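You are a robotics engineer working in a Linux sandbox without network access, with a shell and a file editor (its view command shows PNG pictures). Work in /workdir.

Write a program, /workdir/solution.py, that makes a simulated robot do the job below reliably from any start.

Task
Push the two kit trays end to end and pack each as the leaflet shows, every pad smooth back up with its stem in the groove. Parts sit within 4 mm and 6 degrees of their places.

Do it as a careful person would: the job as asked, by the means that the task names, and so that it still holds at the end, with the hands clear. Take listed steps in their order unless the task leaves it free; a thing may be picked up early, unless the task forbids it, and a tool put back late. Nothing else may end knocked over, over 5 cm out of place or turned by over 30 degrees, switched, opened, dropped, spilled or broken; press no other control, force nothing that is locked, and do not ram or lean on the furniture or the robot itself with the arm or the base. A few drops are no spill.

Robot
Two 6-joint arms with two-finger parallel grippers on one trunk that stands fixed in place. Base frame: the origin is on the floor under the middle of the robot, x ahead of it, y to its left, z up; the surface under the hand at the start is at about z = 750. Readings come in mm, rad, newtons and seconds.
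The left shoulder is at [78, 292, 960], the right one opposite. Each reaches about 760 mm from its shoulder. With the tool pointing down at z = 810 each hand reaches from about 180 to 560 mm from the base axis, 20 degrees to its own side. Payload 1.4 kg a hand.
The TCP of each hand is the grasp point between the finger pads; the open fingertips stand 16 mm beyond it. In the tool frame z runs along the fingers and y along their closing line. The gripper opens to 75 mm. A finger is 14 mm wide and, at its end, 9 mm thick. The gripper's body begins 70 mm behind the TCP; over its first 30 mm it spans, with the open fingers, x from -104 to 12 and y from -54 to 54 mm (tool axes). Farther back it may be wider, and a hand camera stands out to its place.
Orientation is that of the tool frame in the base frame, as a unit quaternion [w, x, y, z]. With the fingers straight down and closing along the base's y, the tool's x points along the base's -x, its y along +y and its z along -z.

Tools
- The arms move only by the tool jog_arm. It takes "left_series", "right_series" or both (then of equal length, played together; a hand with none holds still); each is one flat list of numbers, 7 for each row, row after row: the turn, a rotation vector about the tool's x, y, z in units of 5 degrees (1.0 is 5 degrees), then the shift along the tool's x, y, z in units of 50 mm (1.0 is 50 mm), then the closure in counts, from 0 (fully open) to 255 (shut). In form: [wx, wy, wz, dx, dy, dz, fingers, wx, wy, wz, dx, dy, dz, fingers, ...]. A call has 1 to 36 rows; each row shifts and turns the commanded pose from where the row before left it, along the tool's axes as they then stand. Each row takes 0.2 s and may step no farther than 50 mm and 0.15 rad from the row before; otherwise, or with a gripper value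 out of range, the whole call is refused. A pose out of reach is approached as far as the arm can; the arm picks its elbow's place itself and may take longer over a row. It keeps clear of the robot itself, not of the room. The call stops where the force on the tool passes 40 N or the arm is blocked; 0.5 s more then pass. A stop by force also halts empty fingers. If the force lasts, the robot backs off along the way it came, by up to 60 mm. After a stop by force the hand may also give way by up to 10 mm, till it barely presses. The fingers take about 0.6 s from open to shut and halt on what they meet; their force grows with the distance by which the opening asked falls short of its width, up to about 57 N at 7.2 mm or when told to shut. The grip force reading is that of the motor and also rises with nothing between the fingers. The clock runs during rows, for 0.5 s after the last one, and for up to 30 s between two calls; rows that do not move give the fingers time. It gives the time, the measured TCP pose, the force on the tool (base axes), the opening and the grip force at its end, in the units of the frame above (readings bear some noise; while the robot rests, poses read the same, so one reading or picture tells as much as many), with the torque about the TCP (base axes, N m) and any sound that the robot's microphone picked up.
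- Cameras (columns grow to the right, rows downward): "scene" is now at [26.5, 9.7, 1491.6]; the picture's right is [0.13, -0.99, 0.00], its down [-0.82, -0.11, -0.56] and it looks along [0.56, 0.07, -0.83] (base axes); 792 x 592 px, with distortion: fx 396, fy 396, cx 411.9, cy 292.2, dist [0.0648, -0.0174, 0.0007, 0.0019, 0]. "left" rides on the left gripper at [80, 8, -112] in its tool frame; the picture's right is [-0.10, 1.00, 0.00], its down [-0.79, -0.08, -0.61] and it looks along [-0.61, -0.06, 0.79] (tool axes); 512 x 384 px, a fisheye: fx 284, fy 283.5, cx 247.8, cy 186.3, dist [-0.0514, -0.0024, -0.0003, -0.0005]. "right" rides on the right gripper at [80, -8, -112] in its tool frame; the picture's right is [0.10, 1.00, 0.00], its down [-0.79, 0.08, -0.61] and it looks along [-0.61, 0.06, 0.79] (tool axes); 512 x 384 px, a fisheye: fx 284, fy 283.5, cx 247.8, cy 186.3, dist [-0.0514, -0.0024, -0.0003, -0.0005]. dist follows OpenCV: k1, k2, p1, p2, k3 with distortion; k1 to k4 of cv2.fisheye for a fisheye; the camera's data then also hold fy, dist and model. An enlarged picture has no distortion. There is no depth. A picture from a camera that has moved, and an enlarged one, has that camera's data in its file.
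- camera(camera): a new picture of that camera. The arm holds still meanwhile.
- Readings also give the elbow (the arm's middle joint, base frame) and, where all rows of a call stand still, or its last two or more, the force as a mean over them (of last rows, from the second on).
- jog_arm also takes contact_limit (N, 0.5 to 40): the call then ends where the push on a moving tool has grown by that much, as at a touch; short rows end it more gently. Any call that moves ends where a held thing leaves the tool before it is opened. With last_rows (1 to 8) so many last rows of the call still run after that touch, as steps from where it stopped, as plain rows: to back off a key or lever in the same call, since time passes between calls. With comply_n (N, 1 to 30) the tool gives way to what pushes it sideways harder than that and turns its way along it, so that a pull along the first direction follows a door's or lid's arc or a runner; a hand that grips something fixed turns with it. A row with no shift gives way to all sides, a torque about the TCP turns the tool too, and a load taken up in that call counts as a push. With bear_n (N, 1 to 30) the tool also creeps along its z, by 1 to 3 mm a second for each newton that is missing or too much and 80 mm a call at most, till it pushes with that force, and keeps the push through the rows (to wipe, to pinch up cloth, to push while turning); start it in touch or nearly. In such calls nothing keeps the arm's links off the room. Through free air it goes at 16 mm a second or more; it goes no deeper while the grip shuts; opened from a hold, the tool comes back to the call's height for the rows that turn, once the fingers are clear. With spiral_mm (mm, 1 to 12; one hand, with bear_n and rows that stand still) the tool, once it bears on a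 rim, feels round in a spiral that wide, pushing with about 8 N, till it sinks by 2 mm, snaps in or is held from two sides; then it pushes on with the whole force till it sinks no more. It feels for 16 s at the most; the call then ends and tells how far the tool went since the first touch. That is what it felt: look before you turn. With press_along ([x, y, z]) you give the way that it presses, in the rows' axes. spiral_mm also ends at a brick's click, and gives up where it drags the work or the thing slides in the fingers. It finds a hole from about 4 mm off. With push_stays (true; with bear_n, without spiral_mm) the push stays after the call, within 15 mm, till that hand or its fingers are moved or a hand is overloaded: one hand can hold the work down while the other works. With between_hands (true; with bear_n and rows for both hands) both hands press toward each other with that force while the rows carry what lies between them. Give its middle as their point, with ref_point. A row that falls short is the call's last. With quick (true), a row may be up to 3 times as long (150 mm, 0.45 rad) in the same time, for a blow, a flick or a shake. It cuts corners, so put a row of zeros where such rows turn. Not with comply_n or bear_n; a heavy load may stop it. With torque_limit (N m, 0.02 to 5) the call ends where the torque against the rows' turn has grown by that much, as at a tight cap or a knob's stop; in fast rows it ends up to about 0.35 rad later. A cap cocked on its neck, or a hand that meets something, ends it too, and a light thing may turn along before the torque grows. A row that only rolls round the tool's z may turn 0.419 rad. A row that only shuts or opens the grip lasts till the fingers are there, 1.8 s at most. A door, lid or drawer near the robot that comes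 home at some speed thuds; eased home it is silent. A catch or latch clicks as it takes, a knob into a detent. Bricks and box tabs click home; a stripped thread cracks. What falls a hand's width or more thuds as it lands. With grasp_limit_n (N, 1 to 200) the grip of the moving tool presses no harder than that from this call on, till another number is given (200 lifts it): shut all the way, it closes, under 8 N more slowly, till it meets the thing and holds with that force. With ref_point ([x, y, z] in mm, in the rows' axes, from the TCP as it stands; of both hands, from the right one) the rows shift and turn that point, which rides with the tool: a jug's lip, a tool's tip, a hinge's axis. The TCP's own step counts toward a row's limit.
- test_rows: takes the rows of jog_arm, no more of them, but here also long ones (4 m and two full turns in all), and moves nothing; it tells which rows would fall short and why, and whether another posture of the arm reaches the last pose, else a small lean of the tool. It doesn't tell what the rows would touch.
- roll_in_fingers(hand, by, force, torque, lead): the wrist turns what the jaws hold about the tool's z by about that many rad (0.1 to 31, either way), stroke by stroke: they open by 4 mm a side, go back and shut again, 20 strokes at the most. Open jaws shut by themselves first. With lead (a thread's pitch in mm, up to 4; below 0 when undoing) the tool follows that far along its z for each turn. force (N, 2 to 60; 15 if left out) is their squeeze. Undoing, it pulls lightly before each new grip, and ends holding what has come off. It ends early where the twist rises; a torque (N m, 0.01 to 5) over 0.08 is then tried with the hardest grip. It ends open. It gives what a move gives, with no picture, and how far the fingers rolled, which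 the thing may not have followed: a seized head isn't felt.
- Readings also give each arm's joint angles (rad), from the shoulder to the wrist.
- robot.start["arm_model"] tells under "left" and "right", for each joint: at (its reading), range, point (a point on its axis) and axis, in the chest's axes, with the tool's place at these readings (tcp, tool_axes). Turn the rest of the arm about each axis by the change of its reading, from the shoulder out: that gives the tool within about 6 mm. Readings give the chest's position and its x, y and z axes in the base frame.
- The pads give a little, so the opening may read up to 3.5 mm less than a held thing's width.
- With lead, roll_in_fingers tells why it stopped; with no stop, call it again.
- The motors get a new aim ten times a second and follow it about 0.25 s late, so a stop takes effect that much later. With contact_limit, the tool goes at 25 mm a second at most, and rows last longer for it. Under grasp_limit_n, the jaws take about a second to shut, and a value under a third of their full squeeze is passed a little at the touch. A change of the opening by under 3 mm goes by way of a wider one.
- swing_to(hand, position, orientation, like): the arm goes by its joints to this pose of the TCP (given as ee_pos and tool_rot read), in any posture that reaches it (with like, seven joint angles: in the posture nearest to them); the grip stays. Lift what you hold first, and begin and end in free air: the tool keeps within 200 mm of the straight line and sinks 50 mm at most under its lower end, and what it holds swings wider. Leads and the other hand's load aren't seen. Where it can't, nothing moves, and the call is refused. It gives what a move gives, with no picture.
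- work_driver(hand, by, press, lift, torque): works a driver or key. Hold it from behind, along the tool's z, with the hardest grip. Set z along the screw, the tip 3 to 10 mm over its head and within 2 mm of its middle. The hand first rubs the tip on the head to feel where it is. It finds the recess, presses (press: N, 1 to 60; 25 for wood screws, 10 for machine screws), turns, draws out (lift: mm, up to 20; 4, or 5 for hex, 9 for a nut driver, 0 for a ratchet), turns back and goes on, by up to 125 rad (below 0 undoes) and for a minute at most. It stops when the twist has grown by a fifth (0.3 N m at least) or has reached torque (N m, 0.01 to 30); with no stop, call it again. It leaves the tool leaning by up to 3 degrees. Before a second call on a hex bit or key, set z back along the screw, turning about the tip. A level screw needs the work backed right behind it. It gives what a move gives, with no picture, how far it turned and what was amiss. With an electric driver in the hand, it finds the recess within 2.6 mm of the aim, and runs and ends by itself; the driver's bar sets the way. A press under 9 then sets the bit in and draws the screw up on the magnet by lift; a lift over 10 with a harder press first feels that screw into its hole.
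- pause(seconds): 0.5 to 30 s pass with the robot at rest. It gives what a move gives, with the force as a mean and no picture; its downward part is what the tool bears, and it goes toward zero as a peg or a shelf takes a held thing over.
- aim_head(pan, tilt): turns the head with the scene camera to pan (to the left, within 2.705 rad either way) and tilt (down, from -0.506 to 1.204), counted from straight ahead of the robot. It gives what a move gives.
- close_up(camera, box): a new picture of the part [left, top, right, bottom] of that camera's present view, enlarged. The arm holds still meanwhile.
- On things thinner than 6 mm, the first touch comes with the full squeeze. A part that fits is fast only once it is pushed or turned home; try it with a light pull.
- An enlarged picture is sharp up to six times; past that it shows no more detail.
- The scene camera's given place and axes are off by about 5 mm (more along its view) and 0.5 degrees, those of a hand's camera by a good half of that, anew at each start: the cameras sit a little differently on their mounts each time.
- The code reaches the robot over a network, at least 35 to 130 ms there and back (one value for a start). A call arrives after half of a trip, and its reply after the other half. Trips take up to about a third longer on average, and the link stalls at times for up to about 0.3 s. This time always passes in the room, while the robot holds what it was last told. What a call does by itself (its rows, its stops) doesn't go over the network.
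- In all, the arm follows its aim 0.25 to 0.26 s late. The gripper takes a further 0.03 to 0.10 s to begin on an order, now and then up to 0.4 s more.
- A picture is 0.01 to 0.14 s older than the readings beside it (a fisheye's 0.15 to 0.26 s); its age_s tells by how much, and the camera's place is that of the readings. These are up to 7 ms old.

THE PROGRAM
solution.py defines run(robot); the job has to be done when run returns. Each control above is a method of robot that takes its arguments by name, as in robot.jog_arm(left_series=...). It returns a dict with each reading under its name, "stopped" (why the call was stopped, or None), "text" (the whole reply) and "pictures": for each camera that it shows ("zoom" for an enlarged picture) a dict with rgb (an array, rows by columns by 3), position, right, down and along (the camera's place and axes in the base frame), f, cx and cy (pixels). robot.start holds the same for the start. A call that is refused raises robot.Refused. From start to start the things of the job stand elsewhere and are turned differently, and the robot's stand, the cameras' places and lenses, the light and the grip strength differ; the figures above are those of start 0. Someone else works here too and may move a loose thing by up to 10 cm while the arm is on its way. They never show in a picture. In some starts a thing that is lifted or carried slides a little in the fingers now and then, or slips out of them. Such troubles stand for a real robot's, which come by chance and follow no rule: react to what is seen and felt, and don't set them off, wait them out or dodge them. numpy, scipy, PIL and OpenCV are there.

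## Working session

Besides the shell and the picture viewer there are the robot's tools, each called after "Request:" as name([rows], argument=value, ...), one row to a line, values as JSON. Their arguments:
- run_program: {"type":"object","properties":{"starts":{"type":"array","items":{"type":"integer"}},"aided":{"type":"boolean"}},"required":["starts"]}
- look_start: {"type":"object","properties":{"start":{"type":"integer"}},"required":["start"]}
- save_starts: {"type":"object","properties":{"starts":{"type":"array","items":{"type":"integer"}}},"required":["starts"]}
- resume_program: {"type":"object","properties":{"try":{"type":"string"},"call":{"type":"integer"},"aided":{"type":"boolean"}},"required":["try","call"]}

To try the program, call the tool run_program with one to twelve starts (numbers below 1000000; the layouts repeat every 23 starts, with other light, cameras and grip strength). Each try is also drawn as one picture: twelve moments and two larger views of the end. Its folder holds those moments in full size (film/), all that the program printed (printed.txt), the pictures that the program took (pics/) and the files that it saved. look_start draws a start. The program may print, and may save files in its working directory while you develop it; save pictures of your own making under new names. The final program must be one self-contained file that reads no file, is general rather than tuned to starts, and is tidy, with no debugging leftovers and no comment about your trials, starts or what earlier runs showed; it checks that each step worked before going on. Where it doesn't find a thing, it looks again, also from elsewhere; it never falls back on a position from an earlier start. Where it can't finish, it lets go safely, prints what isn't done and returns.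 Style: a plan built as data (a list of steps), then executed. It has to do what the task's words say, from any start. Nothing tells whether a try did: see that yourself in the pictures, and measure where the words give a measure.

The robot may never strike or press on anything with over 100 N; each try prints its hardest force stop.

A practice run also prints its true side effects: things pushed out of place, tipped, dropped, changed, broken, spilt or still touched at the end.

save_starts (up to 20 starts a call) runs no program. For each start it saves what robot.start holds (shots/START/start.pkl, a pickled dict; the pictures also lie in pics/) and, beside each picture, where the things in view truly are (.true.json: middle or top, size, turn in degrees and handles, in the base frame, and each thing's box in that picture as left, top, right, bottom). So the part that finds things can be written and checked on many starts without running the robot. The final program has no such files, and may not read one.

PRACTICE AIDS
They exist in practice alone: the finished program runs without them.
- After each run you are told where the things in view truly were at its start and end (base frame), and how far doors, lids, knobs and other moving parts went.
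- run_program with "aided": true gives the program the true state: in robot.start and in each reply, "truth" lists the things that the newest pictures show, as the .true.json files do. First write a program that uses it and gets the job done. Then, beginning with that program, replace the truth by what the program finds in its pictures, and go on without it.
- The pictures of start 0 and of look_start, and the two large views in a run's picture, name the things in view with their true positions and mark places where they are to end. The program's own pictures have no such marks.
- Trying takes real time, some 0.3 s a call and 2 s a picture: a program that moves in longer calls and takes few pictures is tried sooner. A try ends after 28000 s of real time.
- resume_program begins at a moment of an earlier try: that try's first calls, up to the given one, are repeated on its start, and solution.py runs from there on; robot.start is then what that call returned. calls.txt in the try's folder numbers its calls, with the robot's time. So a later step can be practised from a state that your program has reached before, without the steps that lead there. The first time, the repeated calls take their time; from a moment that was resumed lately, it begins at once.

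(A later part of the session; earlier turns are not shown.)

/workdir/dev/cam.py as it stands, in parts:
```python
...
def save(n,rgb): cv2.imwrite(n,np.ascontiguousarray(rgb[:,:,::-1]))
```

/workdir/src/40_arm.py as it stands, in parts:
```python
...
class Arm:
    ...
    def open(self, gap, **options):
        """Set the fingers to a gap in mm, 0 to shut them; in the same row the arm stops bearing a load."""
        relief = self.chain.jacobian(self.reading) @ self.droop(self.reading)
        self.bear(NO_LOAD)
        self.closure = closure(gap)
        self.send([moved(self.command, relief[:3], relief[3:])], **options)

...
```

Request:
run_program(starts=[33,39,87,88,89,90], aided=true)

```text
start 33: the program ran to its end; ended at 1049 s after 842 calls; force stops 0; side effects: none; picture: runs/085_start33/film.png
truly, at the start (base frame, mm): kit post middle [618.0, 149.0, 804.0], turned 0.0 degrees; kit link arm middle [364.0, -348.0, 764.0], turned -86.0 degrees; kit charging pad middle [444.0, 463.0, 788.0], turned -111.0 degrees; kit screw pouch middle [569.0, -343.0, 771.0], turned -88.0 degrees; kit cable bundle middle [462.0, -346.0, 764.0], turned -90.0 degrees; kit tray middle [444.0, -115.0, 801.0], turned -85.0 degrees; kit post middle [618.0, -96.0, 804.0], turned 0.0 degrees; kit link arm middle [412.0, -347.0, 764.0], turned -89.0 degrees; kit charging pad middle [577.0, 404.0, 788.0], turned -116.0 degrees; kit screw pouch middle [619.0, -342.0, 771.0], turned -88.0 degrees; kit cable bundle middle [518.0, -345.0, 764.0], turned -87.0 degrees; kit tray middle [438.0, 180.0, 801.0], turned -90.0 degrees; small parts board middle [484.0, -345.0, 759.0], turned -88.0 degrees; pad rest middle [511.0, 433.0, 767.0], turned -114.0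 degrees; post rest middle [608.0, 25.0, 775.0], turned -90.0 degrees
truly, at the end (base frame, mm): kit post middle [432.0, 149.0, 805.0], turned 0.0 degrees; kit link arm middle [480.0, -129.0, 832.0], turned -90.0 degrees; kit charging pad middle [440.0, -115.0, 849.0], turned -90.0 degrees; kit screw pouch middle [409.0, 71.0, 836.0], turned 1.0 degrees; kit cable bundle middle [452.0, 237.0, 827.0], turned 0.0 degrees; kit tray middle [435.0, -87.0, 801.0], turned -90.0 degrees; kit post middle [434.0, -84.0, 805.0], turned -2.0 degrees; kit link arm middle [479.0, 108.0, 832.0], turned -90.0 degrees; kit charging pad middle [440.0, 119.0, 849.0], turned -89.0 degrees; kit screw pouch middle [408.0, -162.0, 836.0], turned 0.0 degrees; kit cable bundle middle [453.0, 0.0, 828.0], turned 0.0 degrees; kit tray middle [436.0, 148.0, 801.0], turned -90.0 degrees; pad rest middle [511.0, 433.0, 767.0], turned -114.0 degrees; small parts board middle [484.0, -346.0, 759.0], turned -89.0 degrees
== end call 842 t 1049 real 1737

start 39: the program ran to its end; ended at 1042 s after 810 calls; force stops 0; side effects: none; picture: runs/085_start39/film.png
truly, at the start (base frame, mm): kit post middle [618.0, 149.0, 804.0], turned 0.0 degrees; kit link arm middle [388.0, -355.0, 764.0], turned -88.0 degrees; kit charging pad middle [428.0, 395.0, 788.0], turned -71.0 degrees; kit screw pouch middle [593.0, -355.0, 771.0], turned -90.0 degrees; kit cable bundle middle [486.0, -355.0, 764.0], turned -92.0 degrees; kit tray middle [446.0, -120.0, 801.0], turned -82.0 degrees; kit post middle [618.0, -96.0, 804.0], turned 0.0 degrees; kit link arm middle [436.0, -355.0, 764.0], turned -91.0 degrees; kit charging pad middle [567.0, 436.0, 788.0], turned -76.0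 degrees; kit screw pouch middle [643.0, -355.0, 771.0], turned -90.0 degrees; kit cable bundle middle [542.0, -355.0, 764.0], turned -89.0 degrees; kit tray middle [438.0, 180.0, 801.0], turned -90.0 degrees; small parts board middle [508.0, -355.0, 759.0], turned -90.0 degrees; post rest middle [608.0, 25.0, 775.0], turned -90.0 degrees; pad rest middle [498.0, 416.0, 767.0], turned -74.0 degrees
truly, at the end (base frame, mm): kit post middle [426.0, 149.0, 805.0], turned 3.0 degrees; kit link arm middle [486.0, -125.0, 832.0], turned -87.0 degrees; kit charging pad middle [434.0, 121.0, 849.0], turned -87.0 degrees; kit screw pouch middle [406.0, 66.0, 836.0], turned 6.0 degrees; kit cable bundle middle [439.0, 235.0, 827.0], turned 5.0 degrees; kit tray middle [440.0, -88.0, 801.0], turned -87.0 degrees; kit post middle [437.0, -85.0, 805.0], turned 3.0 degrees; kit link arm middle [475.0, 111.0, 832.0], turned -87.0 degrees; kit charging pad middle [446.0, -116.0, 849.0], turned -88.0 degrees; kit screw pouch middle [417.0, -168.0, 836.0], turned 4.0 degrees; kit cable bundle middle [453.0, 1.0, 827.0], turned 3.0 degrees; kit tray middle [428.0, 147.0, 801.0], turned -87.0 degrees; pad rest middle [498.0, 416.0, 767.0], turned -74.0 degrees; small parts board middle [507.0, -355.0, 759.0], turned -90.0 degrees
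== end call 810 t 1041 real 1708

start 87: the program ran to its end; ended at 1784 s after 1451 calls; force stops 0; side effects: none; picture: runs/085_start87/film.png
truly, at the start (base frame, mm): kit post middle [618.0, 199.0, 804.0], turned 0.0 degrees; kit link arm middle [376.0, -300.0, 764.0], turned -91.0 degrees; kit charging pad middle [418.0, 419.0, 788.0], turned -87.0 degrees; kit screw pouch middle [581.0, -310.0, 771.0], turned -93.0 degrees; kit cable bundle middle [474.0, -305.0, 764.0], turned -95.0 degrees; kit tray middle [438.0, -61.0, 801.0], turned 73.0 degrees; kit post middle [618.0, -46.0, 804.0], turned 0.0 degrees; kit link arm middle [424.0, -302.0, 764.0], turned -94.0 degrees; kit charging pad middle [563.0, 419.0, 788.0], turned -92.0 degrees; kit screw pouch middle [631.0, -313.0, 771.0], turned -93.0 degrees; kit cable bundle middle [530.0, -308.0, 764.0], turned -92.0 degrees; kit tray middle [438.0, 230.0, 801.0], turned -90.0 degrees; small parts board middle [496.0, -306.0, 759.0], turned -93.0 degrees; pad rest middle [491.0, 419.0, 767.0], turned -90.0 degrees; post rest middle [608.0, 75.0, 775.0], turned -90.0 degrees
truly, at the end (base frame, mm): kit post middle [424.0, 148.0, 805.0], turned 2.0 degrees; kit link arm middle [478.0, -126.0, 832.0], turned -88.0 degrees; kit charging pad middle [431.0, 117.0, 849.0], turned -88.0 degrees; kit screw pouch middle [402.0, 67.0, 836.0], turned 2.0 degrees; kit cable bundle middle [440.0, 234.0, 827.0], turned 7.0 degrees; kit tray middle [433.0, -89.0, 801.0], turned -88.0 degrees; kit post middle [432.0, -85.0, 805.0], turned 3.0 degrees; kit link arm middle [471.0, 110.0, 832.0], turned -88.0 degrees; kit charging pad middle [439.0, -117.0, 850.0], turned -87.0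 degrees; kit screw pouch middle [403.0, -167.0, 853.0], turned 2.0 degrees; kit cable bundle middle [447.0, -1.0, 827.0], turned 2.0 degrees; kit tray middle [426.0, 146.0, 801.0], turned -88.0 degrees; pad rest middle [491.0, 419.0, 767.0], turned -90.0 degrees
FAILED steady the right pouch
FAILED steady the right pouch
FAILED straighten the right pouch
== end call 1451 t 1784 real 3182

start 88: the program ran to its end; ended at 1094 s after 891 calls; force stops 0; side effects: none; picture: runs/085_start88/film.png
truly, at the start (base frame, mm): kit post middle [618.0, 149.0, 804.0], turned 0.0 degrees; kit link arm middle [379.0, -382.0, 764.0], turned -89.0 degrees; kit charging pad middle [422.0, 414.0, 788.0], turned -78.0 degrees; kit screw pouch middle [584.0, -386.0, 771.0], turned -91.0 degrees; kit cable bundle middle [477.0, -384.0, 764.0], turned -93.0 degrees; kit tray middle [465.0, -85.0, 801.0], turned -87.0 degrees; kit post middle [618.0, -96.0, 804.0], turned 0.0 degrees; kit link arm middle [427.0, -383.0, 764.0], turned -92.0 degrees; kit charging pad middle [565.0, 437.0, 788.0], turned -83.0 degrees; kit screw pouch middle [634.0, -386.0, 771.0], turned -91.0 degrees; kit cable bundle middle [533.0, -385.0, 764.0], turned -90.0 degrees; kit tray middle [438.0, 180.0, 801.0], turned -90.0 degrees; small parts board middle [499.0, -384.0, 759.0], turned -91.0 degrees; post rest middle [608.0, 25.0, 775.0], turned -90.0 degrees; pad rest middle [494.0, 426.0, 767.0], turned -81.0 degrees
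truly, at the end (base frame, mm): kit post middle [431.0, 147.0, 805.0], turned -1.0 degrees; kit link arm middle [477.0, -132.0, 832.0], turned -91.0 degrees; kit charging pad middle [439.0, 118.0, 849.0], turned -91.0 degrees; kit screw pouch middle [407.0, 67.0, 836.0], turned 0.0 degrees; kit cable bundle middle [453.0, 233.0, 827.0], turned -1.0 degrees; kit tray middle [433.0, -90.0, 801.0], turned -91.0 degrees; kit post middle [433.0, -86.0, 805.0], turned -1.0 degrees; kit link arm middle [478.0, 105.0, 832.0], turned -91.0 degrees; kit charging pad middle [437.0, -117.0, 849.0], turned -90.0 degrees; kit screw pouch middle [405.0, -167.0, 835.0], turned 0.0 degrees; kit cable bundle middle [452.0, -2.0, 827.0], turned -1.0 degrees; kit tray middle [435.0, 146.0, 801.0], turned -91.0 degrees; pad rest middle [494.0, 426.0, 767.0], turned -81.0 degrees; small parts board middle [499.0, -385.0, 759.0], turned -91.0 degrees
== end call 891 t 1094 real 1881

start 89: the program ran to its end; ended at 1240 s after 1002 calls; force stops 0; side effects: none; picture: runs/085_start89/film.png
truly, at the start (base frame, mm): kit post middle [568.0, 99.0, 804.0], turned 0.0 degrees; kit link arm middle [326.0, -421.0, 764.0], turned -91.0 degrees; kit charging pad middle [394.0, 340.0, 788.0], turned -84.0 degrees; kit screw pouch middle [531.0, -433.0, 771.0], turned -93.0 degrees; kit cable bundle middle [424.0, -427.0, 764.0], turned -95.0 degrees; kit tray middle [404.0, -149.0, 801.0], turned -99.0 degrees; kit post middle [568.0, -146.0, 804.0], turned 0.0 degrees; kit link arm middle [374.0, -424.0, 764.0], turned -94.0 degrees; kit charging pad middle [539.0, 348.0, 788.0], turned -89.0 degrees; kit screw pouch middle [581.0, -435.0, 771.0], turned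 -93.0 degrees; kit cable bundle middle [480.0, -430.0, 764.0], turned -92.0 degrees; kit tray middle [388.0, 130.0, 801.0], turned -90.0 degrees; small parts board middle [446.0, -428.0, 759.0], turned -93.0 degrees; pad rest middle [467.0, 344.0, 767.0], turned -87.0 degrees; post rest middle [558.0, -25.0, 775.0], turned -90.0 degrees
truly, at the end (base frame, mm): kit post middle [384.0, 127.0, 805.0], turned 0.0 degrees; kit link arm middle [433.0, -147.0, 832.0], turned -90.0 degrees; kit charging pad middle [391.0, 98.0, 849.0], turned -89.0 degrees; kit screw pouch middle [360.0, 50.0, 836.0], turned 0.0 degrees; kit cable bundle middle [403.0, 211.0, 827.0], turned 4.0 degrees; kit tray middle [387.0, -108.0, 801.0], turned -90.0 degrees; kit post middle [388.0, -104.0, 805.0], turned 0.0 degrees; kit link arm middle [431.0, 88.0, 832.0], turned -90.0 degrees; kit charging pad middle [392.0, -136.0, 849.0], turned -90.0 degrees; kit cable bundle middle [404.0, -21.0, 828.0], turned 1.0 degrees; kit tray middle [387.0, 127.0, 801.0], turned -90.0 degrees; small parts board middle [446.0, -428.0, 759.0], turned -93.0 degrees; pad rest middle [467.0, 344.0, 767.0], turned -87.0 degrees
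VISION missed 1 post head
VISION wrong post 2 7 62
FAILED steady the right pouch
FAILED straighten the right pouch
FAILED check the right pouch
== end call 1002 t 1240 real 2196

start 90: the program ran to its end; ended at 1069 s after 852 calls; force stops 0; side effects: none; picture: runs/085_start90/film.png
truly, at the start (base frame, mm): kit post middle [618.0, 149.0, 804.0], turned 0.0 degrees; kit link arm middle [380.0, -344.0, 764.0], turned -98.0 degrees; kit charging pad middle [430.0, 418.0, 788.0], turned -74.0 degrees; kit screw pouch middle [582.0, -379.0, 771.0], turned -100.0 degrees; kit cable bundle middle [476.0, -361.0, 764.0], turned -102.0 degrees; kit tray middle [464.0, -89.0, 801.0], turned -86.0 degrees; kit post middle [618.0, -96.0, 804.0], turned 0.0 degrees; kit link arm middle [427.0, -352.0, 764.0], turned -101.0 degrees; kit charging pad middle [571.0, 452.0, 788.0], turned -79.0 degrees; kit screw pouch middle [631.0, -387.0, 771.0], turned -100.0 degrees; kit cable bundle middle [531.0, -371.0, 764.0], turned -99.0 degrees; kit tray middle [413.0, 194.0, 801.0], turned 81.0 degrees; small parts board middle [498.0, -365.0, 759.0], turned -100.0 degrees; pad rest middle [501.0, 435.0, 767.0], turned -77.0 degrees
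truly, at the end (base frame, mm): kit post middle [420.0, 152.0, 805.0], turned 0.0 degrees; kit link arm middle [467.0, 109.0, 832.0], turned -89.0 degrees; kit charging pad middle [427.0, 122.0, 849.0], turned -89.0 degrees; kit screw pouch middle [397.0, 70.0, 836.0], turned 2.0 degrees; kit cable bundle middle [439.0, 236.0, 827.0], turned 0.0 degrees; kit tray middle [426.0, -89.0, 801.0], turned -89.0 degrees; kit post middle [421.0, -86.0, 806.0], turned -179.0 degrees; kit link arm middle [471.0, -130.0, 832.0], turned -89.0 degrees; kit charging pad middle [432.0, -118.0, 850.0], turned -89.0 degrees; kit screw pouch middle [401.0, -169.0, 836.0], turned 1.0 degrees; kit cable bundle middle [441.0, -1.0, 827.0], turned 1.0 degrees; kit tray middle [423.0, 149.0, 801.0], turned -89.0 degrees; pad rest middle [501.0, 435.0, 767.0], turned -77.0 degrees; small parts board middle [498.0, -365.0, 759.0], turned -100.0 degrees
== end call 852 t 1069 real 1613
```

```bash
cd /workdir; for s in 33 39 87 88 89 90; do echo "## $s"; awk '/^== 1[3-9]|^== 2/{printf "\n%s %s:", $2, $5} /RESEAT/{printf " RS"} /GAUGE/{printf " [%s %s|%s %s]", $3,$4,$9,$10} /^(ste|str|che|pack)/{printf " !%s", substr($0,index($0,":"),40)}' runs/085_start$s/log.txt | grep -v ":$" | cut -c1-420 | head -9; done; grep -h "pick cable" runs/085_start{33,39}/log.txt | cut -c1-120
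```

```text
## 33

13 left: [1,-4,-1 p19.9|1,-2,2 p21] RS [1,-2,-1 p16.3|0,-0,2 p17]
14 right: [1,1,-1 p22.2|1,2,2 p24] [-0,1,1 p8.8|0,2,2 p11] [0,2,-0 p13.2|0,3,2 p14]
13 left: [1,-2,-0 p15.8|0,-0,2 p17]
14 right: [1,1,-1 p21.7|0,2,2 p23] [0,1,0 p10.9|0,2,2 p12]
20 left: [1,-2,-0 p15.5|0,-0,2 p17] [0,-2,0 p12.2|0,-0,2 p13]
21 right: [-0,1,0 p10.0|0,2,2 p12]
23 left: [0,-1,0 p11.4|0,-0,2 p13]
24 right: [-0,1,1 p7.9|0,2,2 p12]
## 39

13 left: [1,-3,-1 p19.5|1,-3,0 p21] [-0,-3,1 p9.0|-1,-2,2 p11] [0,-3,-0 p13.4|-0,-3,2 p15]
14 right: [1,-3,-1 p19.2|0,-2,0 p20] [0,-2,0 p11.3|0,-2,2 p13]
13 left: [1,-3,-1 p33.8|1,-3,0 p36] [0,-3,-0 p12.5|1,-3,2 p14]
14 right: [1,-2,-1 p22.6|1,-2,0 p24] [0,-2,0 p10.9|0,-2,2 p13]
20 left: [0,-3,-0 p12.7|1,-3,2 p14]
21 right: [0,-2,0 p10.8|0,-2,2 p13]
23 left: [0,-3,0 p11.8|1,-3,2 p14]
24 right: [-0,-1,0 p10.6|0,-2,2 p13]
## 87

13 left: [1,-4,-1 p22.6|0,-4,0 p21] [-0,-4,1 p9.0|-1,-4,2 p8] [0,-4,0 p11.2|-1,-4,2 p11] RS [1,-1,-1 p20.0|2,1,0 p19] [1,-1,-0 p14.8|1,1,2 p15]
14 right: [-3,1,3 p-1.3|-5,-0,18 p30] [-2,0,3 p-0.3|-5,-0,18 p30] [-3,0,4 p-3.3|-5,-0,18 p30] [-2,0,3 p-1.1|-5,-0,18 p30] [-3,1,3 p-1.4|-5,-0,18 p30] [-2,1,3 p-0.4|-5,-0,18 p30] [-2,1,3 p-0.4|-5,-0,18 p30] [-5,2,6 p-7.7|-9,-0,20 p34] [-2,1,3 p-0.9|-5,1,18 p30] !: pouch 1 does not keep its slant [-1,1,2 p3.5|-5,-0,18 p30] [-2,1,3 p-0.4|-5,-0,18 p30] [-2,1,3 p-0.5|-5,1,18 p30] [-2,1,3 p-0.1|-5,-0,18 p30] [-2,1,3 p-0.6|
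13 left: [0,-1,-1 p35.9|1,-0,-0 p36] [0,-2,-0 p13.4|1,-1,2 p13]
14 right: [0.20 true| ] !: pouch 1 is not seen in its place [0.20 true| ] !: pouch 1 is not seen in its place
20 left: [0,-2,-0 p13.2|1,-1,2 p13]
21 right: [-1,1,1 p5.8|-4,1,18 p27] [-3,1,4 p-3.1|-7,1,18 p30] [-2,1,3 p-0.3|-5,1,18 p30] [-4,1,5 p-6.0|-9,1,20 p33] [-2,1,3 p-0.9|-5,1,18 p30] [-2,1,3 p-0.5|-4,1,18 p30] [-2,1,3 p-0.2|-4,1,18 p30] [-2,1,3 p-0.4|-4,1,18 p30] [-2,1,3 p-0.4|-4,1,18 p30] !: pouch 1 does not keep its slant [-2,1,3 p0.2|-4,-0,18 p30] [-3,1,4 p-1.9|-6,-0,18 p30] [-2,1,3 p-0.8|-5,1,18 p30] [-2,1,3 p-0.8|-5,-0,18 p30] [-2,1,3 p-0.8|-5,1,18 p
23 left: [0,-2,-0 p12.2|1,-1,2 p13]
24 right: [-2,1,3 p-0.6|-5,1,18 p30] [-5,1,7 p-9.2|-8,-0,20 p33] [-1,-1,1 p7.3|-5,-0,18 p30]
## 88

13 left: [1,-4,-0 p15.2|2,-4,2 p17] RS [1,-1,-0 p14.9|1,-1,2 p16]
14 right: [0,-1,-1 p35.2|1,-1,-2 p36] [1,-1,-0 p14.5|2,-1,0 p15]
13 left: [1,-3,-1 p21.6|2,-2,2 p24] [-0,-3,1 p8.3|1,-2,2 p9] [0,-3,-0 p12.5|1,-2,2 p14]
14 right: [1,-1,-1 p20.1|2,-1,-0 p21] [1,-1,-0 p15.0|2,-1,0 p15]
20 left: [1,-3,-1 p22.8|2,-2,2 p21] [0,-3,0 p10.8|1,-3,2 p12]
21 right: [1,-1,-0 p14.8|2,-1,0 p15] [0,-1,-0 p13.5|1,-1,0 p15]
23 left: [-0,-2,0 p9.3|1,-3,2 p12]
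24 right: [0,-1,-0 p14.0|1,-1,0 p15]
## 89

2 trays: !: the right arm was stopped (stopped in  !: the right hand did not get to its plac !: the right hand did not get to its plac !: the right hand did not get to its plac !: the right hand did not get to its plac !: the right arm was stopped (out of reac
13 left: [1,-4,-1 p20.2|1,-3,2 p21] RS [0,-1,-0 p14.5|1,-2,2 p17]
14 right: [-0,-1,1 p8.5|-4,-1,18 p29]
13 left: [0,-3,-1 p34.9|0,-2,0 p36] [-0,-3,0 p10.2|0,-2,2 p11] RS [1,-1,-1 p20.1|1,1,0 p20] [-0,-1,1 p8.4|-1,-0,2 p8] [0,-1,0 p10.9|0,-0,2 p12]
14 right: [0.12 true| ] !: pouch 1 is not seen in its place [0.12 true| ] !: pouch 1 is not seen in its place
20 left: [0,-1,0 p11.2|0,-0,2 p12]
21 right: [0.10 true| ] !: pouch 1 is not seen in its place [0.12 true| ] !: pouch 1 is not seen in its place
23 left: [0,-1,0 p11.9|0,-0,2 p12]
## 90

13 left: [1,-2,-1 p17.4|1,-2,2 p19]
14 right: [1,-2,-0 p15.5|1,-3,2 p17]
13 left: [1,-3,-1 p23.2|1,-2,2 p25] [1,-2,-0 p15.4|-0,-2,2 p17]
14 right: [1,-3,-1 p16.9|1,-3,2 p18]
20 left: [1,-3,-0 p15.2|-0,-2,2 p17] [-1,-2,1 p7.3|-0,-2,2 p10] [-0,-3,0 p10.4|-0,-2,2 p12]
21 right: [1,-3,-1 p17.5|1,-3,2 p18] [0,-3,-0 p13.7|1,-3,2 p15]
23 left: [-0,-2,0 p10.2|-0,-2,2 p12]
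24 right: [0,-3,-0 p13.7|1,-3,2 p15]
 pick cable 1 right room 10 at [461.4, -345.7, 756.0, 0.1, 0.1, -90.0] grip [-1.9, 0.5, 19.8, 0.0, -20.0, 0.0]
 pick cable 1 left room 10 at [445.5, -114.0, 853.4, 0.1, 0.2, 0.0] grip [-6.4, 0.5, 19.5, 0.0, -35.0, 0.0]
 pick cable 2 right room 24 at [517.0, -343.5, 756.0, 0.4, -0.2, -86.2] grip [-0.4, 0.5, 19.7, 0.0, -15.0, 0.0]
 pick cable 2 right room 24 at [445.1, -114.0, 853.3, 0.1, 0.2, 0.0] grip [-3.4, 0.5, 19.9, 0.0, -25.0, 0.0]
 pick cable 1 right room 21 at [479.1, -355.7, 756.0, 0.3, -0.4, -90.5] grip [-1.9, 0.5, 19.8, 0.0, -20.0, 0.0]
 pick cable 1 left room 21 at [445.7, -115.2, 853.8, 0.1, 0.3, 3.2] grip [-6.4, 1.7, 19.5, -3.9, -35.0, 1.2]
 pick cable 2 right room 24 at [534.8, -355.1, 756.0, 0.3, -0.3, -87.2] grip [-3.4, 0.5, 19.9, 0.0, -25.0, 0.0]
```

```bash
cd /workdir; for s in 87 89; do echo "## $s"; awk '/^== 10 /{f=1} /^== 11 /{f=0} f' runs/085_start$s/log.txt | grep -E "pouch|press|settle|open|release" | grep -v "^ *v[0-9]" | tail -22 | cut -c1-150; done; echo; grep -E "TRUE|MISFIT post|packed post|after post" runs/085_start90/log.txt | cut -c1-150 | grep -E "post|pad"
```

```text
## 87
    belief pouch true [-27.2 -79.7 123. ] belief err [-0.7  1.  -0.8] yaw 0.0 tilt 87 z [107. 139.]
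  settle r x2 [-0.3, -0.4, 0.1, 0.1, 0.2, -0.2]
  settle r x1 [0.8, 0.5, 1.5, -0.0, -0.3, -0.0]
  settle r x5 [1.8, 0.6, 8.3, 0.3, -1.0, 0.1]
  settle r x1 [-0.4, 0.4, -1.7, 0.2, 0.1, 0.2]
    belief pouch true [-28.8 -80.  123. ] belief err [-2.   1.3 -2. ] yaw 1.0 tilt 88 z [107. 139.]
  settle r x2 [-0.2, -0.3, -0.2, 0.1, -0.1, 0.0]
  settle r x1 [-0.2, 0.1, 0.1, -0.2, 0.1, -0.2]
  settle r x5 [1.3, -1.1, 7.5, 0.2, -0.9, -0.1]
  settle r x2 [-1.8, 0.6, -0.1, -0.2, 0.6, 0.0]
    belief pouch true [-35.7 -77.8 125. ] belief err [-1.2  0.3 -1.4] yaw 1.0 tilt 88 z [109. 141.]
  settle r x2 [-0.8, -0.2, -0.9, -0.0, -0.0, 0.0]
  settle r x4 [-0.1, 0.2, 0.9, 0.1, -0.4, 0.1]
  settle r x4 [1.7, 0.6, -0.0, 0.1, -0.5, 0.1]
  press r x3 [4.2, 1.4, -0.4, 0.2, -0.9, -0.0] F [ 0.1 -1.   4.7]
  press r x3 [5.7, 1.9, 0.1, 0.3, -1.2, -0.0] F [ 0.3 -0.9  3.7]
  release at [-4.7, -0.8, 6.1, 0.2, 0.7, -0.1] F [ 0.3 -0.9  3.7]
    before pouch true [-33.7 -77.9 108. ] belief err [  0.9   0.3 -18.5] yaw 1.0 tilt 90 z [ 83. 132.]
    after pouch true [-33.7 -77.9 103. ] belief err [  6.6   1.2 -18.5] yaw 1.0 tilt 90 z [ 73. 132.]
  open 10: gap 9.4 force 0.1 hand moved [-5.7, -1.4, -4.0, -0.4, 1.6, 0.1]
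 PACKED pouch 1 off [0.0, 0.0, 0.0, 0.0, 0.0, 0.0] tray [432.2, -89.0, 749.8, 0.1, 0.1, 2.7]
    packed pouch true [-33.7 -76.9 103. ] belief err [  6.6   0.2 -18.5] yaw 3.0 tilt 91 z [ 73. 132.]
## 89
  settle r x3 [0.0, 0.1, -0.1, 0.0, -0.1, -0.1]
  settle r x3 [0.7, -1.2, -0.0, -0.0, -0.2, -0.0]
  open 0: gap 4.7 force 35.2 hand moved [0.1, 0.3, 1.3, -0.1, 0.1, -0.2]
    belief pouch true [-21.7 -77.4 152. ] belief err [-4.5  0.6  1.2] yaw 0.0 tilt 89 z [134. 169.]
  settle r x1 [-0.3, 0.8, 2.3, 0.0, -0.3, 0.0]
    belief pouch true [-21.6 -78.4 124. ] belief err [-4.8  0.6  1. ] yaw 1.0 tilt 88 z [107. 141.]
  settle r x1 [-0.5, 0.2, -0.4, -0.2, 0.1, 0.1]
  settle r x4 [0.9, -0.3, 2.6, 0.0, -0.4, -0.1]
  settle r x5 [-3.7, -1.0, -6.0, -0.0, 0.6, -0.1]
  settle r x1 [1.5, 0.7, -1.0, 0.2, -0.4, 0.1]
    belief pouch true [-25.3 -76.9 127. ] belief err [ 0.5  0.5 -5.7] yaw 1.0 tilt 88 z [105. 149.]
  settle r x4 [-0.2, -0.6, -0.7, 0.0, 0.1, 0.0]
  settle r x2 [0.2, -0.0, -1.0, 0.2, 0.2, 0.3]
  settle r x4 [-0.1, 0.1, 0.9, 0.2, -0.6, 0.1]
  press r x3 [2.1, 0.1, 0.4, 0.1, -0.4, -0.1] F [4.4 1.5 3. ]
  press r x3 [3.1, 0.5, 0.6, 0.1, -0.5, -0.2] F [-1.1 -0.9 -0.7]
  release at [-3.4, -2.5, 6.6, 0.1, 1.5, -0.2] F [-1.1 -0.9 -0.7]
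    before pouch true [-34.3 -79.2 105. ] belief err [  2.9  -0.  -14.6] yaw 1.0 tilt 90 z [ 78. 133.]
    after pouch true [-34.3 -78.2 103. ] belief err [  7.2   1.5 -18.5] yaw 2.0 tilt 91 z [ 74. 133.]
  open 9: gap 9.5 force 0.1 hand moved [-3.1, -1.0, -0.8, -0.2, 0.7, 0.1]
 PACKED pouch 1 off [0.0, 0.0, 0.0, 0.0, 0.0, 0.0] tray [383.8, -105.8, 750.2, 0.2, 0.2, -1.0]
    packed pouch true [-33.3 -78.2 103. ] belief err [  6.2   1.5 -18.5] yaw 2.0 tilt 90 z [ 74. 133.]

    after post true [-2.9  3.1 55. ] belief err [ 0.2 -1.1 -0.4] yaw -1.0 tilt 90 z [  7. 102.]
 MISFIT post 0.16 [-1.3, 0.3, -0.3, -0.0, 0.7, -0.2] true -1,1,0 e95 y-1
    packed post true [-2.9  3.1 55. ] belief err [-1.1 -0.8 -0.8] yaw -1.0 tilt 90 z [  7. 102.]
    after post true [-0.9  4.  55. ] belief err [-1.8 -2.  -0.4] yaw 0.0 tilt 90 z [  7. 102.]
 MISFIT post 0.19 [-0.6, 1.4, -0.9, 0.1, -0.5, 0.4] true 1,2,0 e95 y0
    packed post true [-0.9  4.  55. ] belief err [-2.4 -0.6 -1.3] yaw 0.0 tilt 90 z [  7. 102.]
 TRUE post tray 149.0 [-2.9  3.1 55. ] yaw -1.0 tilt 90 z [  7. 102.]
 TRUE charging pad tray 149.0 [  3.5 -27.1  99. ] yaw -90.0 tilt 0 z [ 95. 103.]
 TRUE post tray -89.0 [-4.9  3.1 56. ] yaw -180.0 tilt 90 z [  4. 108.]
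 TRUE charging pad tray -89.0 [  5.5 -29.1 100. ] yaw -90.0 tilt 0 z [ 96. 104.]
```

```bash
cd /workdir; python - <<'EOF'
from PIL import Image
im=Image.new('RGB',(1800,600))
for i,s in enumerate((87,89,90)):
    p=Image.open(f'runs/085_start{s}/end_R.jpg').convert('RGB'); p.thumbnail((600,600)); im.paste(p,(i*600,0))
im.save('/tmp/m.png')
EOF
```

```text
(no output)
```

View /tmp/m.png

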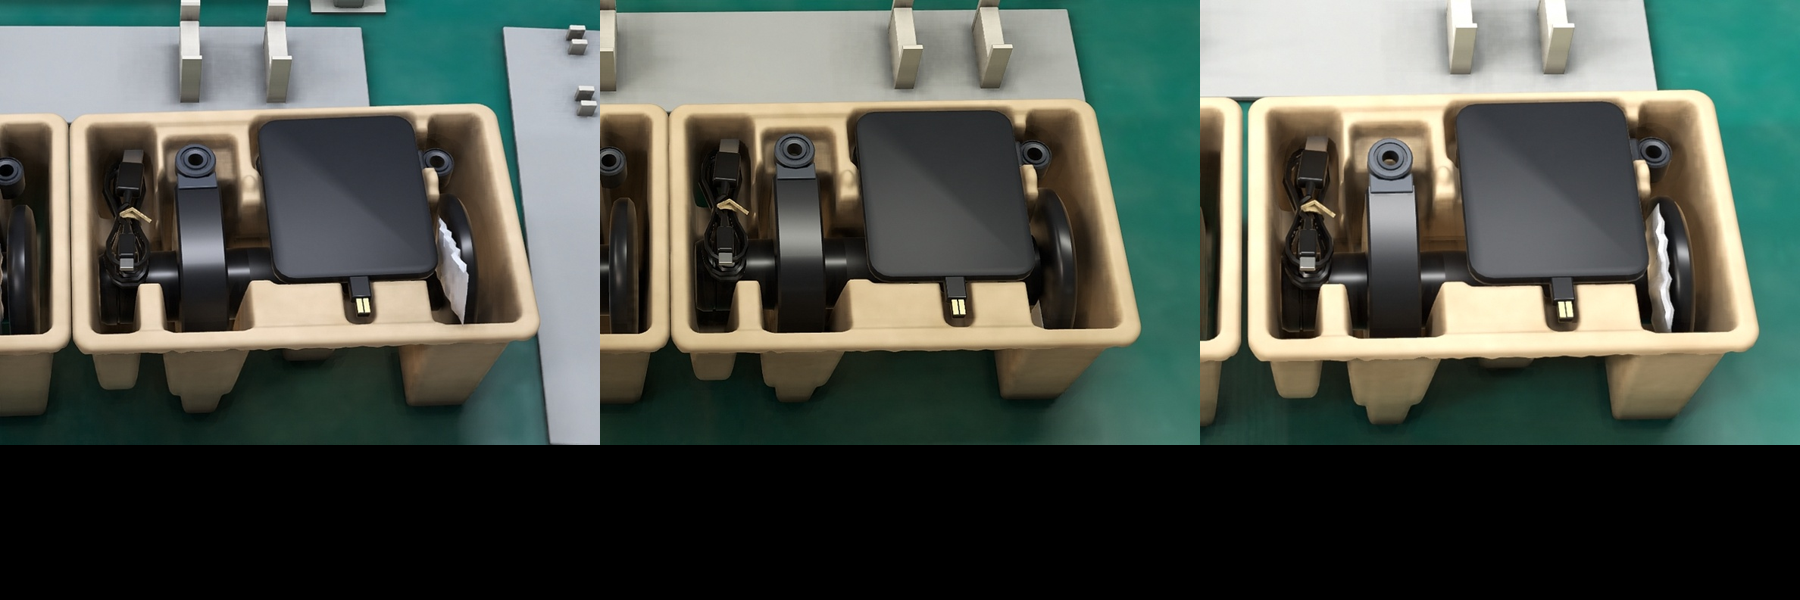

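```bash
cd /workdir; ls runs/085_start90/pics | grep -c true; grep -nE "^== |COAX|MISFIT| push |release|RESEAT" runs/085_start90/log.txt | awk -F: '$1>0' | sed -n '/== 4 /,$p' | cut -c1-125 | head -70; for r in 081 082; do for f in runs/${r}_*/log.txt; do awk '/^== (9|10) /{f=1;n=0} /^== (10|11) /{if(g)printf "%d ",m; g=0} f&&/belief pouch/{n++; m=n; g=1} /^== 11 /{f=0}' $f; done; echo; done
```

```text
0
241:== 4 pack a post into the right tray call 243 t 276 real 431 ROW [-0.2 -1.3 -0.1]
275:  release at [-0.1, 0.9, 3.2, 0.8, -0.8, 0.0] F [ 2.1  3.1 -3.4]
281: COAX post r X42 drag 0,0 h -0.0 true 1,2,0 e95 y0
287: MISFIT post 0.19 [-0.6, 1.4, -0.9, 0.1, -0.5, 0.4] true 1,2,0 e95 y0
290:== 5 pack a link into the left tray call 295 t 333 real 531 ROW [-0.6 -1.3  0. ]
319:  release at [-0.9, 0.7, 17.3, 0.4, 0.5, 0.1] F [ 0.8 -0.6  1. ]
329: MISFIT link 0.10 [-0.3, 0.1, -0.6, -0.2, -0.4, -0.1] true -1,-0,0 e17 y0
332:== 6 pack a link into the right tray call 331 t 391 real 607 ROW [-3.4 -0.9  0.3]
379:  release at [0.2, -1.8, 18.2, -1.9, -0.1, -0.3] F [ 0.7 -0.4  1.4]
389: MISFIT link 0.25 [0.5, -0.7, -0.4, 0.0, -0.6, 0.2] true -0,-0,0 e16 y1
392:== 7 pack a pad into the left tray call 381 t 452 real 695 ROW [-3.2 -1.2  0.3]
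418:  release at [1.5, -0.9, 2.3, -0.4, 3.3, -0.1] F [ 3.4 -1.8  0. ]
428: COAX pad l X54 drag 0,0 h -0.8 true 1,1,0 e8 y0
430: COAX pad l X-11 drag 0,0 h -0.1 true 1,1,0 e8 y0
436: MISFIT pad 0.30 [2.1, -0.0, -0.4, 0.0, 0.4, -0.0] true 1,1,0 e8 y0
439:== 8 pack a pad into the right tray call 434 t 512 real 787 ROW [-3.  -1.2  0.4]
465:  release at [3.4, -0.5, 3.9, -0.3, 2.8, 0.2] F [ 2.6 -6.4 -0.4]
475: COAX pad r X54 drag 0,0 h -1.3 true 2,-1,0 e8 y1
477: COAX pad r X-11 drag 0,0 h -1.5 true 2,-1,0 e8 y1
483: MISFIT pad 0.46 [3.2, -1.3, -0.9, -0.2, 0.3, 0.3] true 2,-1,0 e8 y1
486:== 9 pack a pouch into the left tray call 489 t 586 real 893 ROW [-2.7 -1.2  0.5]
495: push tray 1 at [-73.5   0. ] way [1 0] need 2.7 from [417.0, -91.6, 750.6, -0.0, 0.0, 1.0]
541:  release at [-1.7, -2.0, 5.9, 0.3, 1.9, 0.0] F [ 0.6 -0.6 -0.9]
547:== 10 pack a pouch into the right tray call 551 t 660 real 1022 ROW [-0.9 -1.3  0.1]
573:  release at [0.0, -2.5, 5.1, 0.2, 1.6, -0.1] F [-1.  -1.2 -0.5]
579:== 11 check the left pad again call 584 t 709 real 1093 ROW [-0.6 -2.3  0.2]
582: COAX pad l X54 drag 0,0 h -0.7 true -0,1,0 e8 y0
584: COAX pad l X-11 drag 0,0 h -0.6 true -0,1,0 e8 y0
590: MISFIT pad 0.27 [1.9, 1.2, -0.5, 0.1, 0.3, 0.7] true -0,1,0 e8 y0
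591:== 12 check the right pad again call 601 t 733 real 1125 ROW [-0.5 -2.3  0.2]
594: COAX pad r X54 drag 0,0 h -2.3 true 2,-1,1 e8 y0
596: COAX pad r X-11 drag 0,0 h -2.2 true 1,-1,1 e8 y0
602: MISFIT pad 0.41 [2.9, -1.5, -0.5, 0.3, 0.3, 0.2] true 1,-1,1 e8 y0
603:== 13 steady the left pouch call 619 t 760 real 1159 ROW [-0.4 -2.3  0.2]
607:== 14 steady the right pouch call 627 t 773 real 1177 ROW [-0.4 -2.3  0.2]
611:== 15 pack a cable into the left tray call 635 t 788 real 1196 ROW [-0.4 -2.3  0.2]
635:  release at [1.7, 0.9, 2.4, 0.2, -0.4, -0.0] F [-3.1 -1.4 -0.3]
665:  release at [-4.7, -1.3, 31.1, -0.0, 0.8, 0.3] F [-1.4 -1.   2.7]
675: MISFIT cable 0.41 [3.2, -0.8, 0.5, 0.8, 0.5, 0.0] true 1,-0,0 e33 y-1
678:== 16 pack a cable into the right tray call 698 t 872 real 1325 ROW [-0.4 -2.4  0.1]
707:  release at [-4.7, -1.8, 29.5, -0.4, 0.5, -0.1] F [-5.1 -3.8 -1.1]
717: MISFIT cable 0.45 [3.6, -0.2, 0.6, -0.1, 0.5, 0.3] true 1,-0,0 e33 y0
720:== 13 steady the left pouch call 739 t 920 real 1392 ROW [-0.  -2.   0.2]
728:== 14 steady the right pouch call 762 t 950 real 1442 ROW [ 0.1 -2.   0.2]
732:== 19 check that the trays still stand end to end call 770 t 964 real 1460 ROW [ 0.1 -2.   0.3]
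735:== 20 straighten the left pouch call 772 t 970 real 1465 ROW [ 0.3 -2.   0.3]
744: COAX post l X42 drag 0,0 h -0.5 true -1,1,0 e95 y-1
748:== 21 straighten the right pouch call 808 t 1006 real 1530 ROW [ 0.5 -1.9  0.3]
756:== 22 check the trays once more call 831 t 1035 real 1570 ROW [ 0.5 -1.9  0.3]
759:== 23 check the left pouch call 833 t 1042 real 1575 ROW [ 0.3 -2.   0.3]
763:== 24 check the right pouch call 840 t 1048 real 1588 ROW [ 0.4 -1.9  0.3]
777:== end call 852 t 1069 real 1613
3 2 3 2 2 2 3 2 2 2 2 2 3 3 2 2 2 3 3 2 2 3 
2 3 2 2 2 2 3 2 2 2 2 2 2 2 2 2 2 3 2 2 2 2 3 3 
```

```bash
cd /workdir; python dev/sum.py 085 | cut -c1-420; grep -nE "^== [2-6] |^pack|^push the| pick |VISION" runs/085_start89/log.txt | head -30 | cut -c1-230
```

```text
33 n10  long 10:88
39 n10 pou 1,-3,2 y3 e45 long
87 n10 pou -5,0,18 y0 e59 long 14:254 15:92 21:261
     14 pouch 1 does not keep its slant x2; 14 pouch 1 is not seen in its place x2; 21 pouch 1 does not keep its slant x2
88 n10  long 9:86
89 n10 cab 0,-4,0 y4 e34|pou -19,-1,-50 y-12 e66 long 5:104 15:168
     4 was stopped (stopped in row 12 (right hand): the; 5 did not get to its place x4; 5 was stopped (out of reach); 14 pouch 1 is not seen in its place x2; 21 pouch 1 is not seen in its place x2; 24 pouch 1 is not seen in its place x2
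90 n10 pos -3,1,1 y0 e104 long 2:120
35:== 2 push the trays end to end call 42 t 49 real 100
92:== 3 pack a post into the left tray call 91 t 98 real 179 ROW [0.8 0.1 0. ]
95: pick post 1 left room 37 at [561.4, 97.7, 800.7, 0.0, 2.8, -0.1] grip [-3.8, 44.9, 38.9, 0.0, -38.0, 0.0]
141:== 4 pack a post into the right tray call 136 t 146 real 259 ROW [1.3 0.6 0. ]
144: pick post 2 right room 33 at [561.7, -144.8, 799.9, 0.6, 2.1, 0.6] grip [-3.8, 44.9, 38.9, 0.0, -38.0, 0.0]
153:pack a post into the right tray: the right arm was stopped (stopped in row 12 (right hand): the held thing left the tool; the commanded pose is now the measured one)
157:VISION missed 1 post head
159:VISION wrong post 2 7 62
170: pick post 2 right room 15 at [564.6, -83.1, 798.7, -3.9, 0.2, 18.9] grip [-3.8, 44.9, 38.9, 0.0, -38.0, 0.0]
217:== 5 pack a link into the left tray call 210 t 229 real 415 ROW [ 2.3  0.5 -0. ]
220: pick link 1 right room 13 at [370.7, -423.6, 755.9, 0.4, 0.1, -4.1] grip [-0.0, -0.4, 26.7, 19.6, -19.6, 88.4]
242:pack a link into the left tray: the right hand did not get to its place
251:pack a link into the left tray: the right hand did not get to its place
260:pack a link into the left tray: the right hand did not get to its place
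269:pack a link into the left tray: the right hand did not get to its place
280:pack a link into the left tray: the right arm was stopped (out of reach)
316:== 6 pack a link into the right tray call 314 t 387 real 643 ROW [ 1.2  0.4 -0.2]
319: pick link 2 right room 15 at [322.8, -421.2, 756.0, 0.4, 0.1, -1.0] grip [0.0, 2.6, 26.5, 11.8, -11.8, 89.4]
368: pick pad 2 left room 20 at [403.3, 341.4, 784.1, -0.2, -0.1, 5.4] grip [-64.4, 0.0, 19.9, 0.0, -30.0, 0.0]
415: pick pad 1 left room 16 at [548.1, 348.0, 784.1, -0.1, -0.3, 0.4] grip [-64.4, 0.0, 19.9, 0.0, -30.0, 0.0]
466: pick pouch 2 right room 22 at [524.9, -432.6, 756.0, 0.4, -0.3, -94.0] grip [28.1, 0.0, 41.5, 0.0, -10.0, 0.0]
498: pick pouch 1 right room 17 at [574.8, -435.3, 756.0, 0.5, -0.4, -93.8] grip [26.6, -1.8, 41.7, 6.0, -15.0, -0.8]
663: pick cable 1 right room 21 at [420.7, -428.1, 756.1, -0.3, -0.2, -94.7] grip [-4.9, 0.5, 19.8, 0.0, -30.0, 0.0]
688: pick cable 1 left room 29 at [398.5, 100.9, 853.2, 0.0, 0.1, -0.3] grip [-1.9, 0.5, 19.8, 0.0, -20.0, 0.0]
755: pick cable 2 right room 70 at [477.0, -430.8, 756.1, -0.1, -0.7, -92.1] grip [-3.4, 0.5, 19.9, 0.0, -25.0, 0.0]
```

```bash
cd /workdir; sed -n 220,300p runs/085_start89/log.txt | grep -v "^ *v[0-9]" | cut -c1-170 | head -60; grep -n "" runs/085_start89/moves.txt | awk '$1+0>0' | sed 's/^[0-9]*://' | awk '$1>=226 && $1<=246' | cut -c1-150
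```

```text
 pick link 1 right room 13 at [370.7, -423.6, 755.9, 0.4, 0.1, -4.1] grip [-0.0, -0.4, 26.7, 19.6, -19.6, 88.4]
  settle r x1 [-0.4, 0.7, -0.7, 0.1, 0.2, -0.2]
  settle r x1 [0.2, 0.2, -0.3, -0.1, 0.0, -0.1]
  open 0: gap 17.8 force 35.7 hand moved [-0.9, 1.1, -1.6, 0.3, 0.3, -0.0]
  lifted gap 17.8 F [ 0.   1.  -2.3] lead [ -7.3 -26.4  13.3   5.2  -1.   -7. ] bias [-10.4 -13.9  18.1  -0.    0.2  -8.7] band [ 4.2 12.2  7.1  5.4  7.   3.5]
    belief link true [ 51. -42. 144.] belief err [ 1.2 -0.8 -0.6] yaw -90.0 tilt 1 z [135. 152.]
  settle r x3 [1.0, 0.6, 3.3, 0.2, -0.4, -0.0]
    belief link true [ 46. -40. 122.] belief err [ 0.5 -0.9 -0.4] yaw -90.0 tilt 1 z [113. 130.]
  settle r x1 [-0.3, -1.2, 0.8, -0.2, 0.3, 0.3]
  settle r x4 [-0.3, -0.2, 1.6, 0.3, 0.2, 0.0]
  press r x1 [3.1, 2.7, 10.8, 0.8, -0.8, -0.1] F [ 1.  -0.5  3.2]
  settle r x5 [3.2, 2.3, 2.0, 0.7, -0.6, -0.0]
pack a link into the left tray: the right hand did not get to its place
    belief link true [ 50. -40. 145.] belief err [ 0.9 -0.8 -0.6] yaw -90.0 tilt 3 z [134. 155.]
  settle r x5 [4.5, 4.8, 9.9, 1.6, -1.2, 0.1]
pack a link into the left tray: the right hand did not get to its place
    belief link true [ 46. -45. 146.] belief err [ 1.2 -0.9 -0.5] yaw -90.0 tilt 1 z [137. 155.]
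  settle r x9 [3.7, 3.6, 7.4, 1.0, -1.0, -0.1]
pack a link into the left tray: the right hand did not get to its place
    belief link true [ 42. -50. 143.] belief err [ 0.6 -0.6  0.1] yaw -90.0 tilt 1 z [134. 151.]
  settle r x5 [5.7, 6.0, 9.2, 1.4, -1.7, 0.1]
pack a link into the left tray: the right hand did not get to its place
    belief link true [ 42. -47. 146.] belief err [ 0.8 -0.7 -0.4] yaw -91.0 tilt 1 z [137. 154.]
  REPLY 280 right hand out of reach, approached as far as the arm can row 1 (row 1: the arm can't take that pose from this posture; short by 6.0 mm and 0.017 rad)
  REPLY 281 right hand out of reach, approached as far as the arm can row 1 (row 1: the arm can't take that pose from this posture; short by 13.0 mm and 0.017 rad)
  settle r x2 [-3.0, -5.9, 38.7, 0.9, -0.7, -0.1]
pack a link into the left tray: the right arm was stopped (out of reach)
    belief link true [ 37. -46. 157.] belief err [ 1.2 -0.9 -0.3] yaw -91.0 tilt 2 z [148. 166.]
  settle r x2 [-0.3, -1.0, -1.0, -0.2, 0.2, 0.1]
    belief link true [ 43. -40. 119.] belief err [ 1.3 -1.4 -0.7] yaw -90.0 tilt 1 z [110. 127.]
  settle r x1 [-0.6, -0.7, -0.1, 0.1, 0.1, 0.1]
  settle r x9 [-0.4, -1.4, -2.3, -0.4, 0.2, -0.1]
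  press r x1 [-1.2, 1.1, 0.6, 0.3, 0.2, 0.2] F [ 4.6  4.5 -0.1]
226 t260.8 r rows 2 q [0.76, 0.97, 0.0, 0.75, 1.07, 1.24, -0.72] p [432.7, 93.6, 895.1] gap 17.8 F [5.6, 4.8, 0.6] 
227 t261.8 r rows 2 q [0.76, 0.97, 0.0, 0.76, 1.07, 1.24, -0.72] p [430.9, 91.3, 894.4] gap 17.8 F [4.3, 3.6, 1.3] 
230 t263.1 r rows 2 q [0.76, 0.99, 0.0, 0.72, 1.1, 1.23, -0.72] p [430.4, 89.7, 892.3] gap 17.8 F [-5.8, -5.0, -1.8] 
231 t264.1 r rows 2 q [0.76, 0.98, 0.0, 0.75, 1.06, 1.24, -0.72] p [432.5, 92.4, 887.6] gap 17.8 F [3.5, 3.3, -0.1] 
232 t265.0 r rows 2 q [0.76, 0.98, 0.0, 0.75, 1.06, 1.24, -0.72] p [432.6, 92.4, 887.6] gap 17.8 F [-2.0, -1.9, -2.0] 
233 t266.0 r rows 2 q [0.76, 0.98, 0.0, 0.76, 1.06, 1.24, -0.72] p [432.5, 91.5, 887.2] gap 17.8 F [5.0, 4.4, 0.4] 
234 t266.9 r rows 2 q [0.76, 0.98, 0.0, 0.76, 1.07, 1.23, -0.72] p [430.4, 90.6, 887.0] gap 17.8 F [-1.3, -1.1, -1.1] 
235 t268.5 r rows 5 q [0.76, 0.98, 0.0, 0.78, 1.03, 1.24, -0.71] p [433.8, 95.2, 882.2] gap 17.8 F [1.0, -0.5, 3.2] 
236 t269.7 r rows 3 q [0.76, 0.98, 0.0, 0.72, 1.08, 1.24, -0.71] p [433.5, 94.7, 897.8] gap 17.8 F [-1.5, -1.4, -2.5] 
237 t270.6 r rows 2 q [0.76, 0.98, 0.0, 0.73, 1.09, 1.24, -0.71] p [431.2, 91.7, 897.0] gap 17.8 F [2.4, 3.4, 0.1] 
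238 t271.6 r rows 2 q [0.76, 0.97, 0.0, 0.74, 1.08, 1.24, -0.71] p [431.4, 93.2, 896.2] gap 17.8 F [0.4, 0.7, -0.5] 
239 t272.5 r rows 2 q [0.76, 0.97, 0.0, 0.73, 1.08, 1.24, -0.71] p [433.6, 92.2, 897.5] gap 17.8 F [4.8, 3.7, 0.5] 
240 t273.6 r rows 2 q [0.76, 0.98, 0.0, 0.74, 1.07, 1.24, -0.72] p [432.5, 92.8, 893.2] gap 17.8 F [0.3, -0.9, 0.4] 
241 t279.3 r rows 26 q [-0.44, 0.42, 0.0, 1.38, 1.47, 1.14, -2.0] p [406.0, -428.1, 961.6] gap 17.8 F [-2.1, 2.4, -2.4] 
243 t284.7 r rows 23 q [0.76, 1.04, 0.0, 0.51, 1.25, 1.24, -0.72] p [434.5, 91.5, 918.9] gap 17.7 F [-4.1, -5.7, -1.7] 
246 t286.6 r rows 4 q [0.77, 1.05, 0.0, 0.54, 1.22, 1.26, -0.72] p [434.5, 93.8, 906.6] gap 17.7 F [-4.6, -4.0, -1.0] 
```

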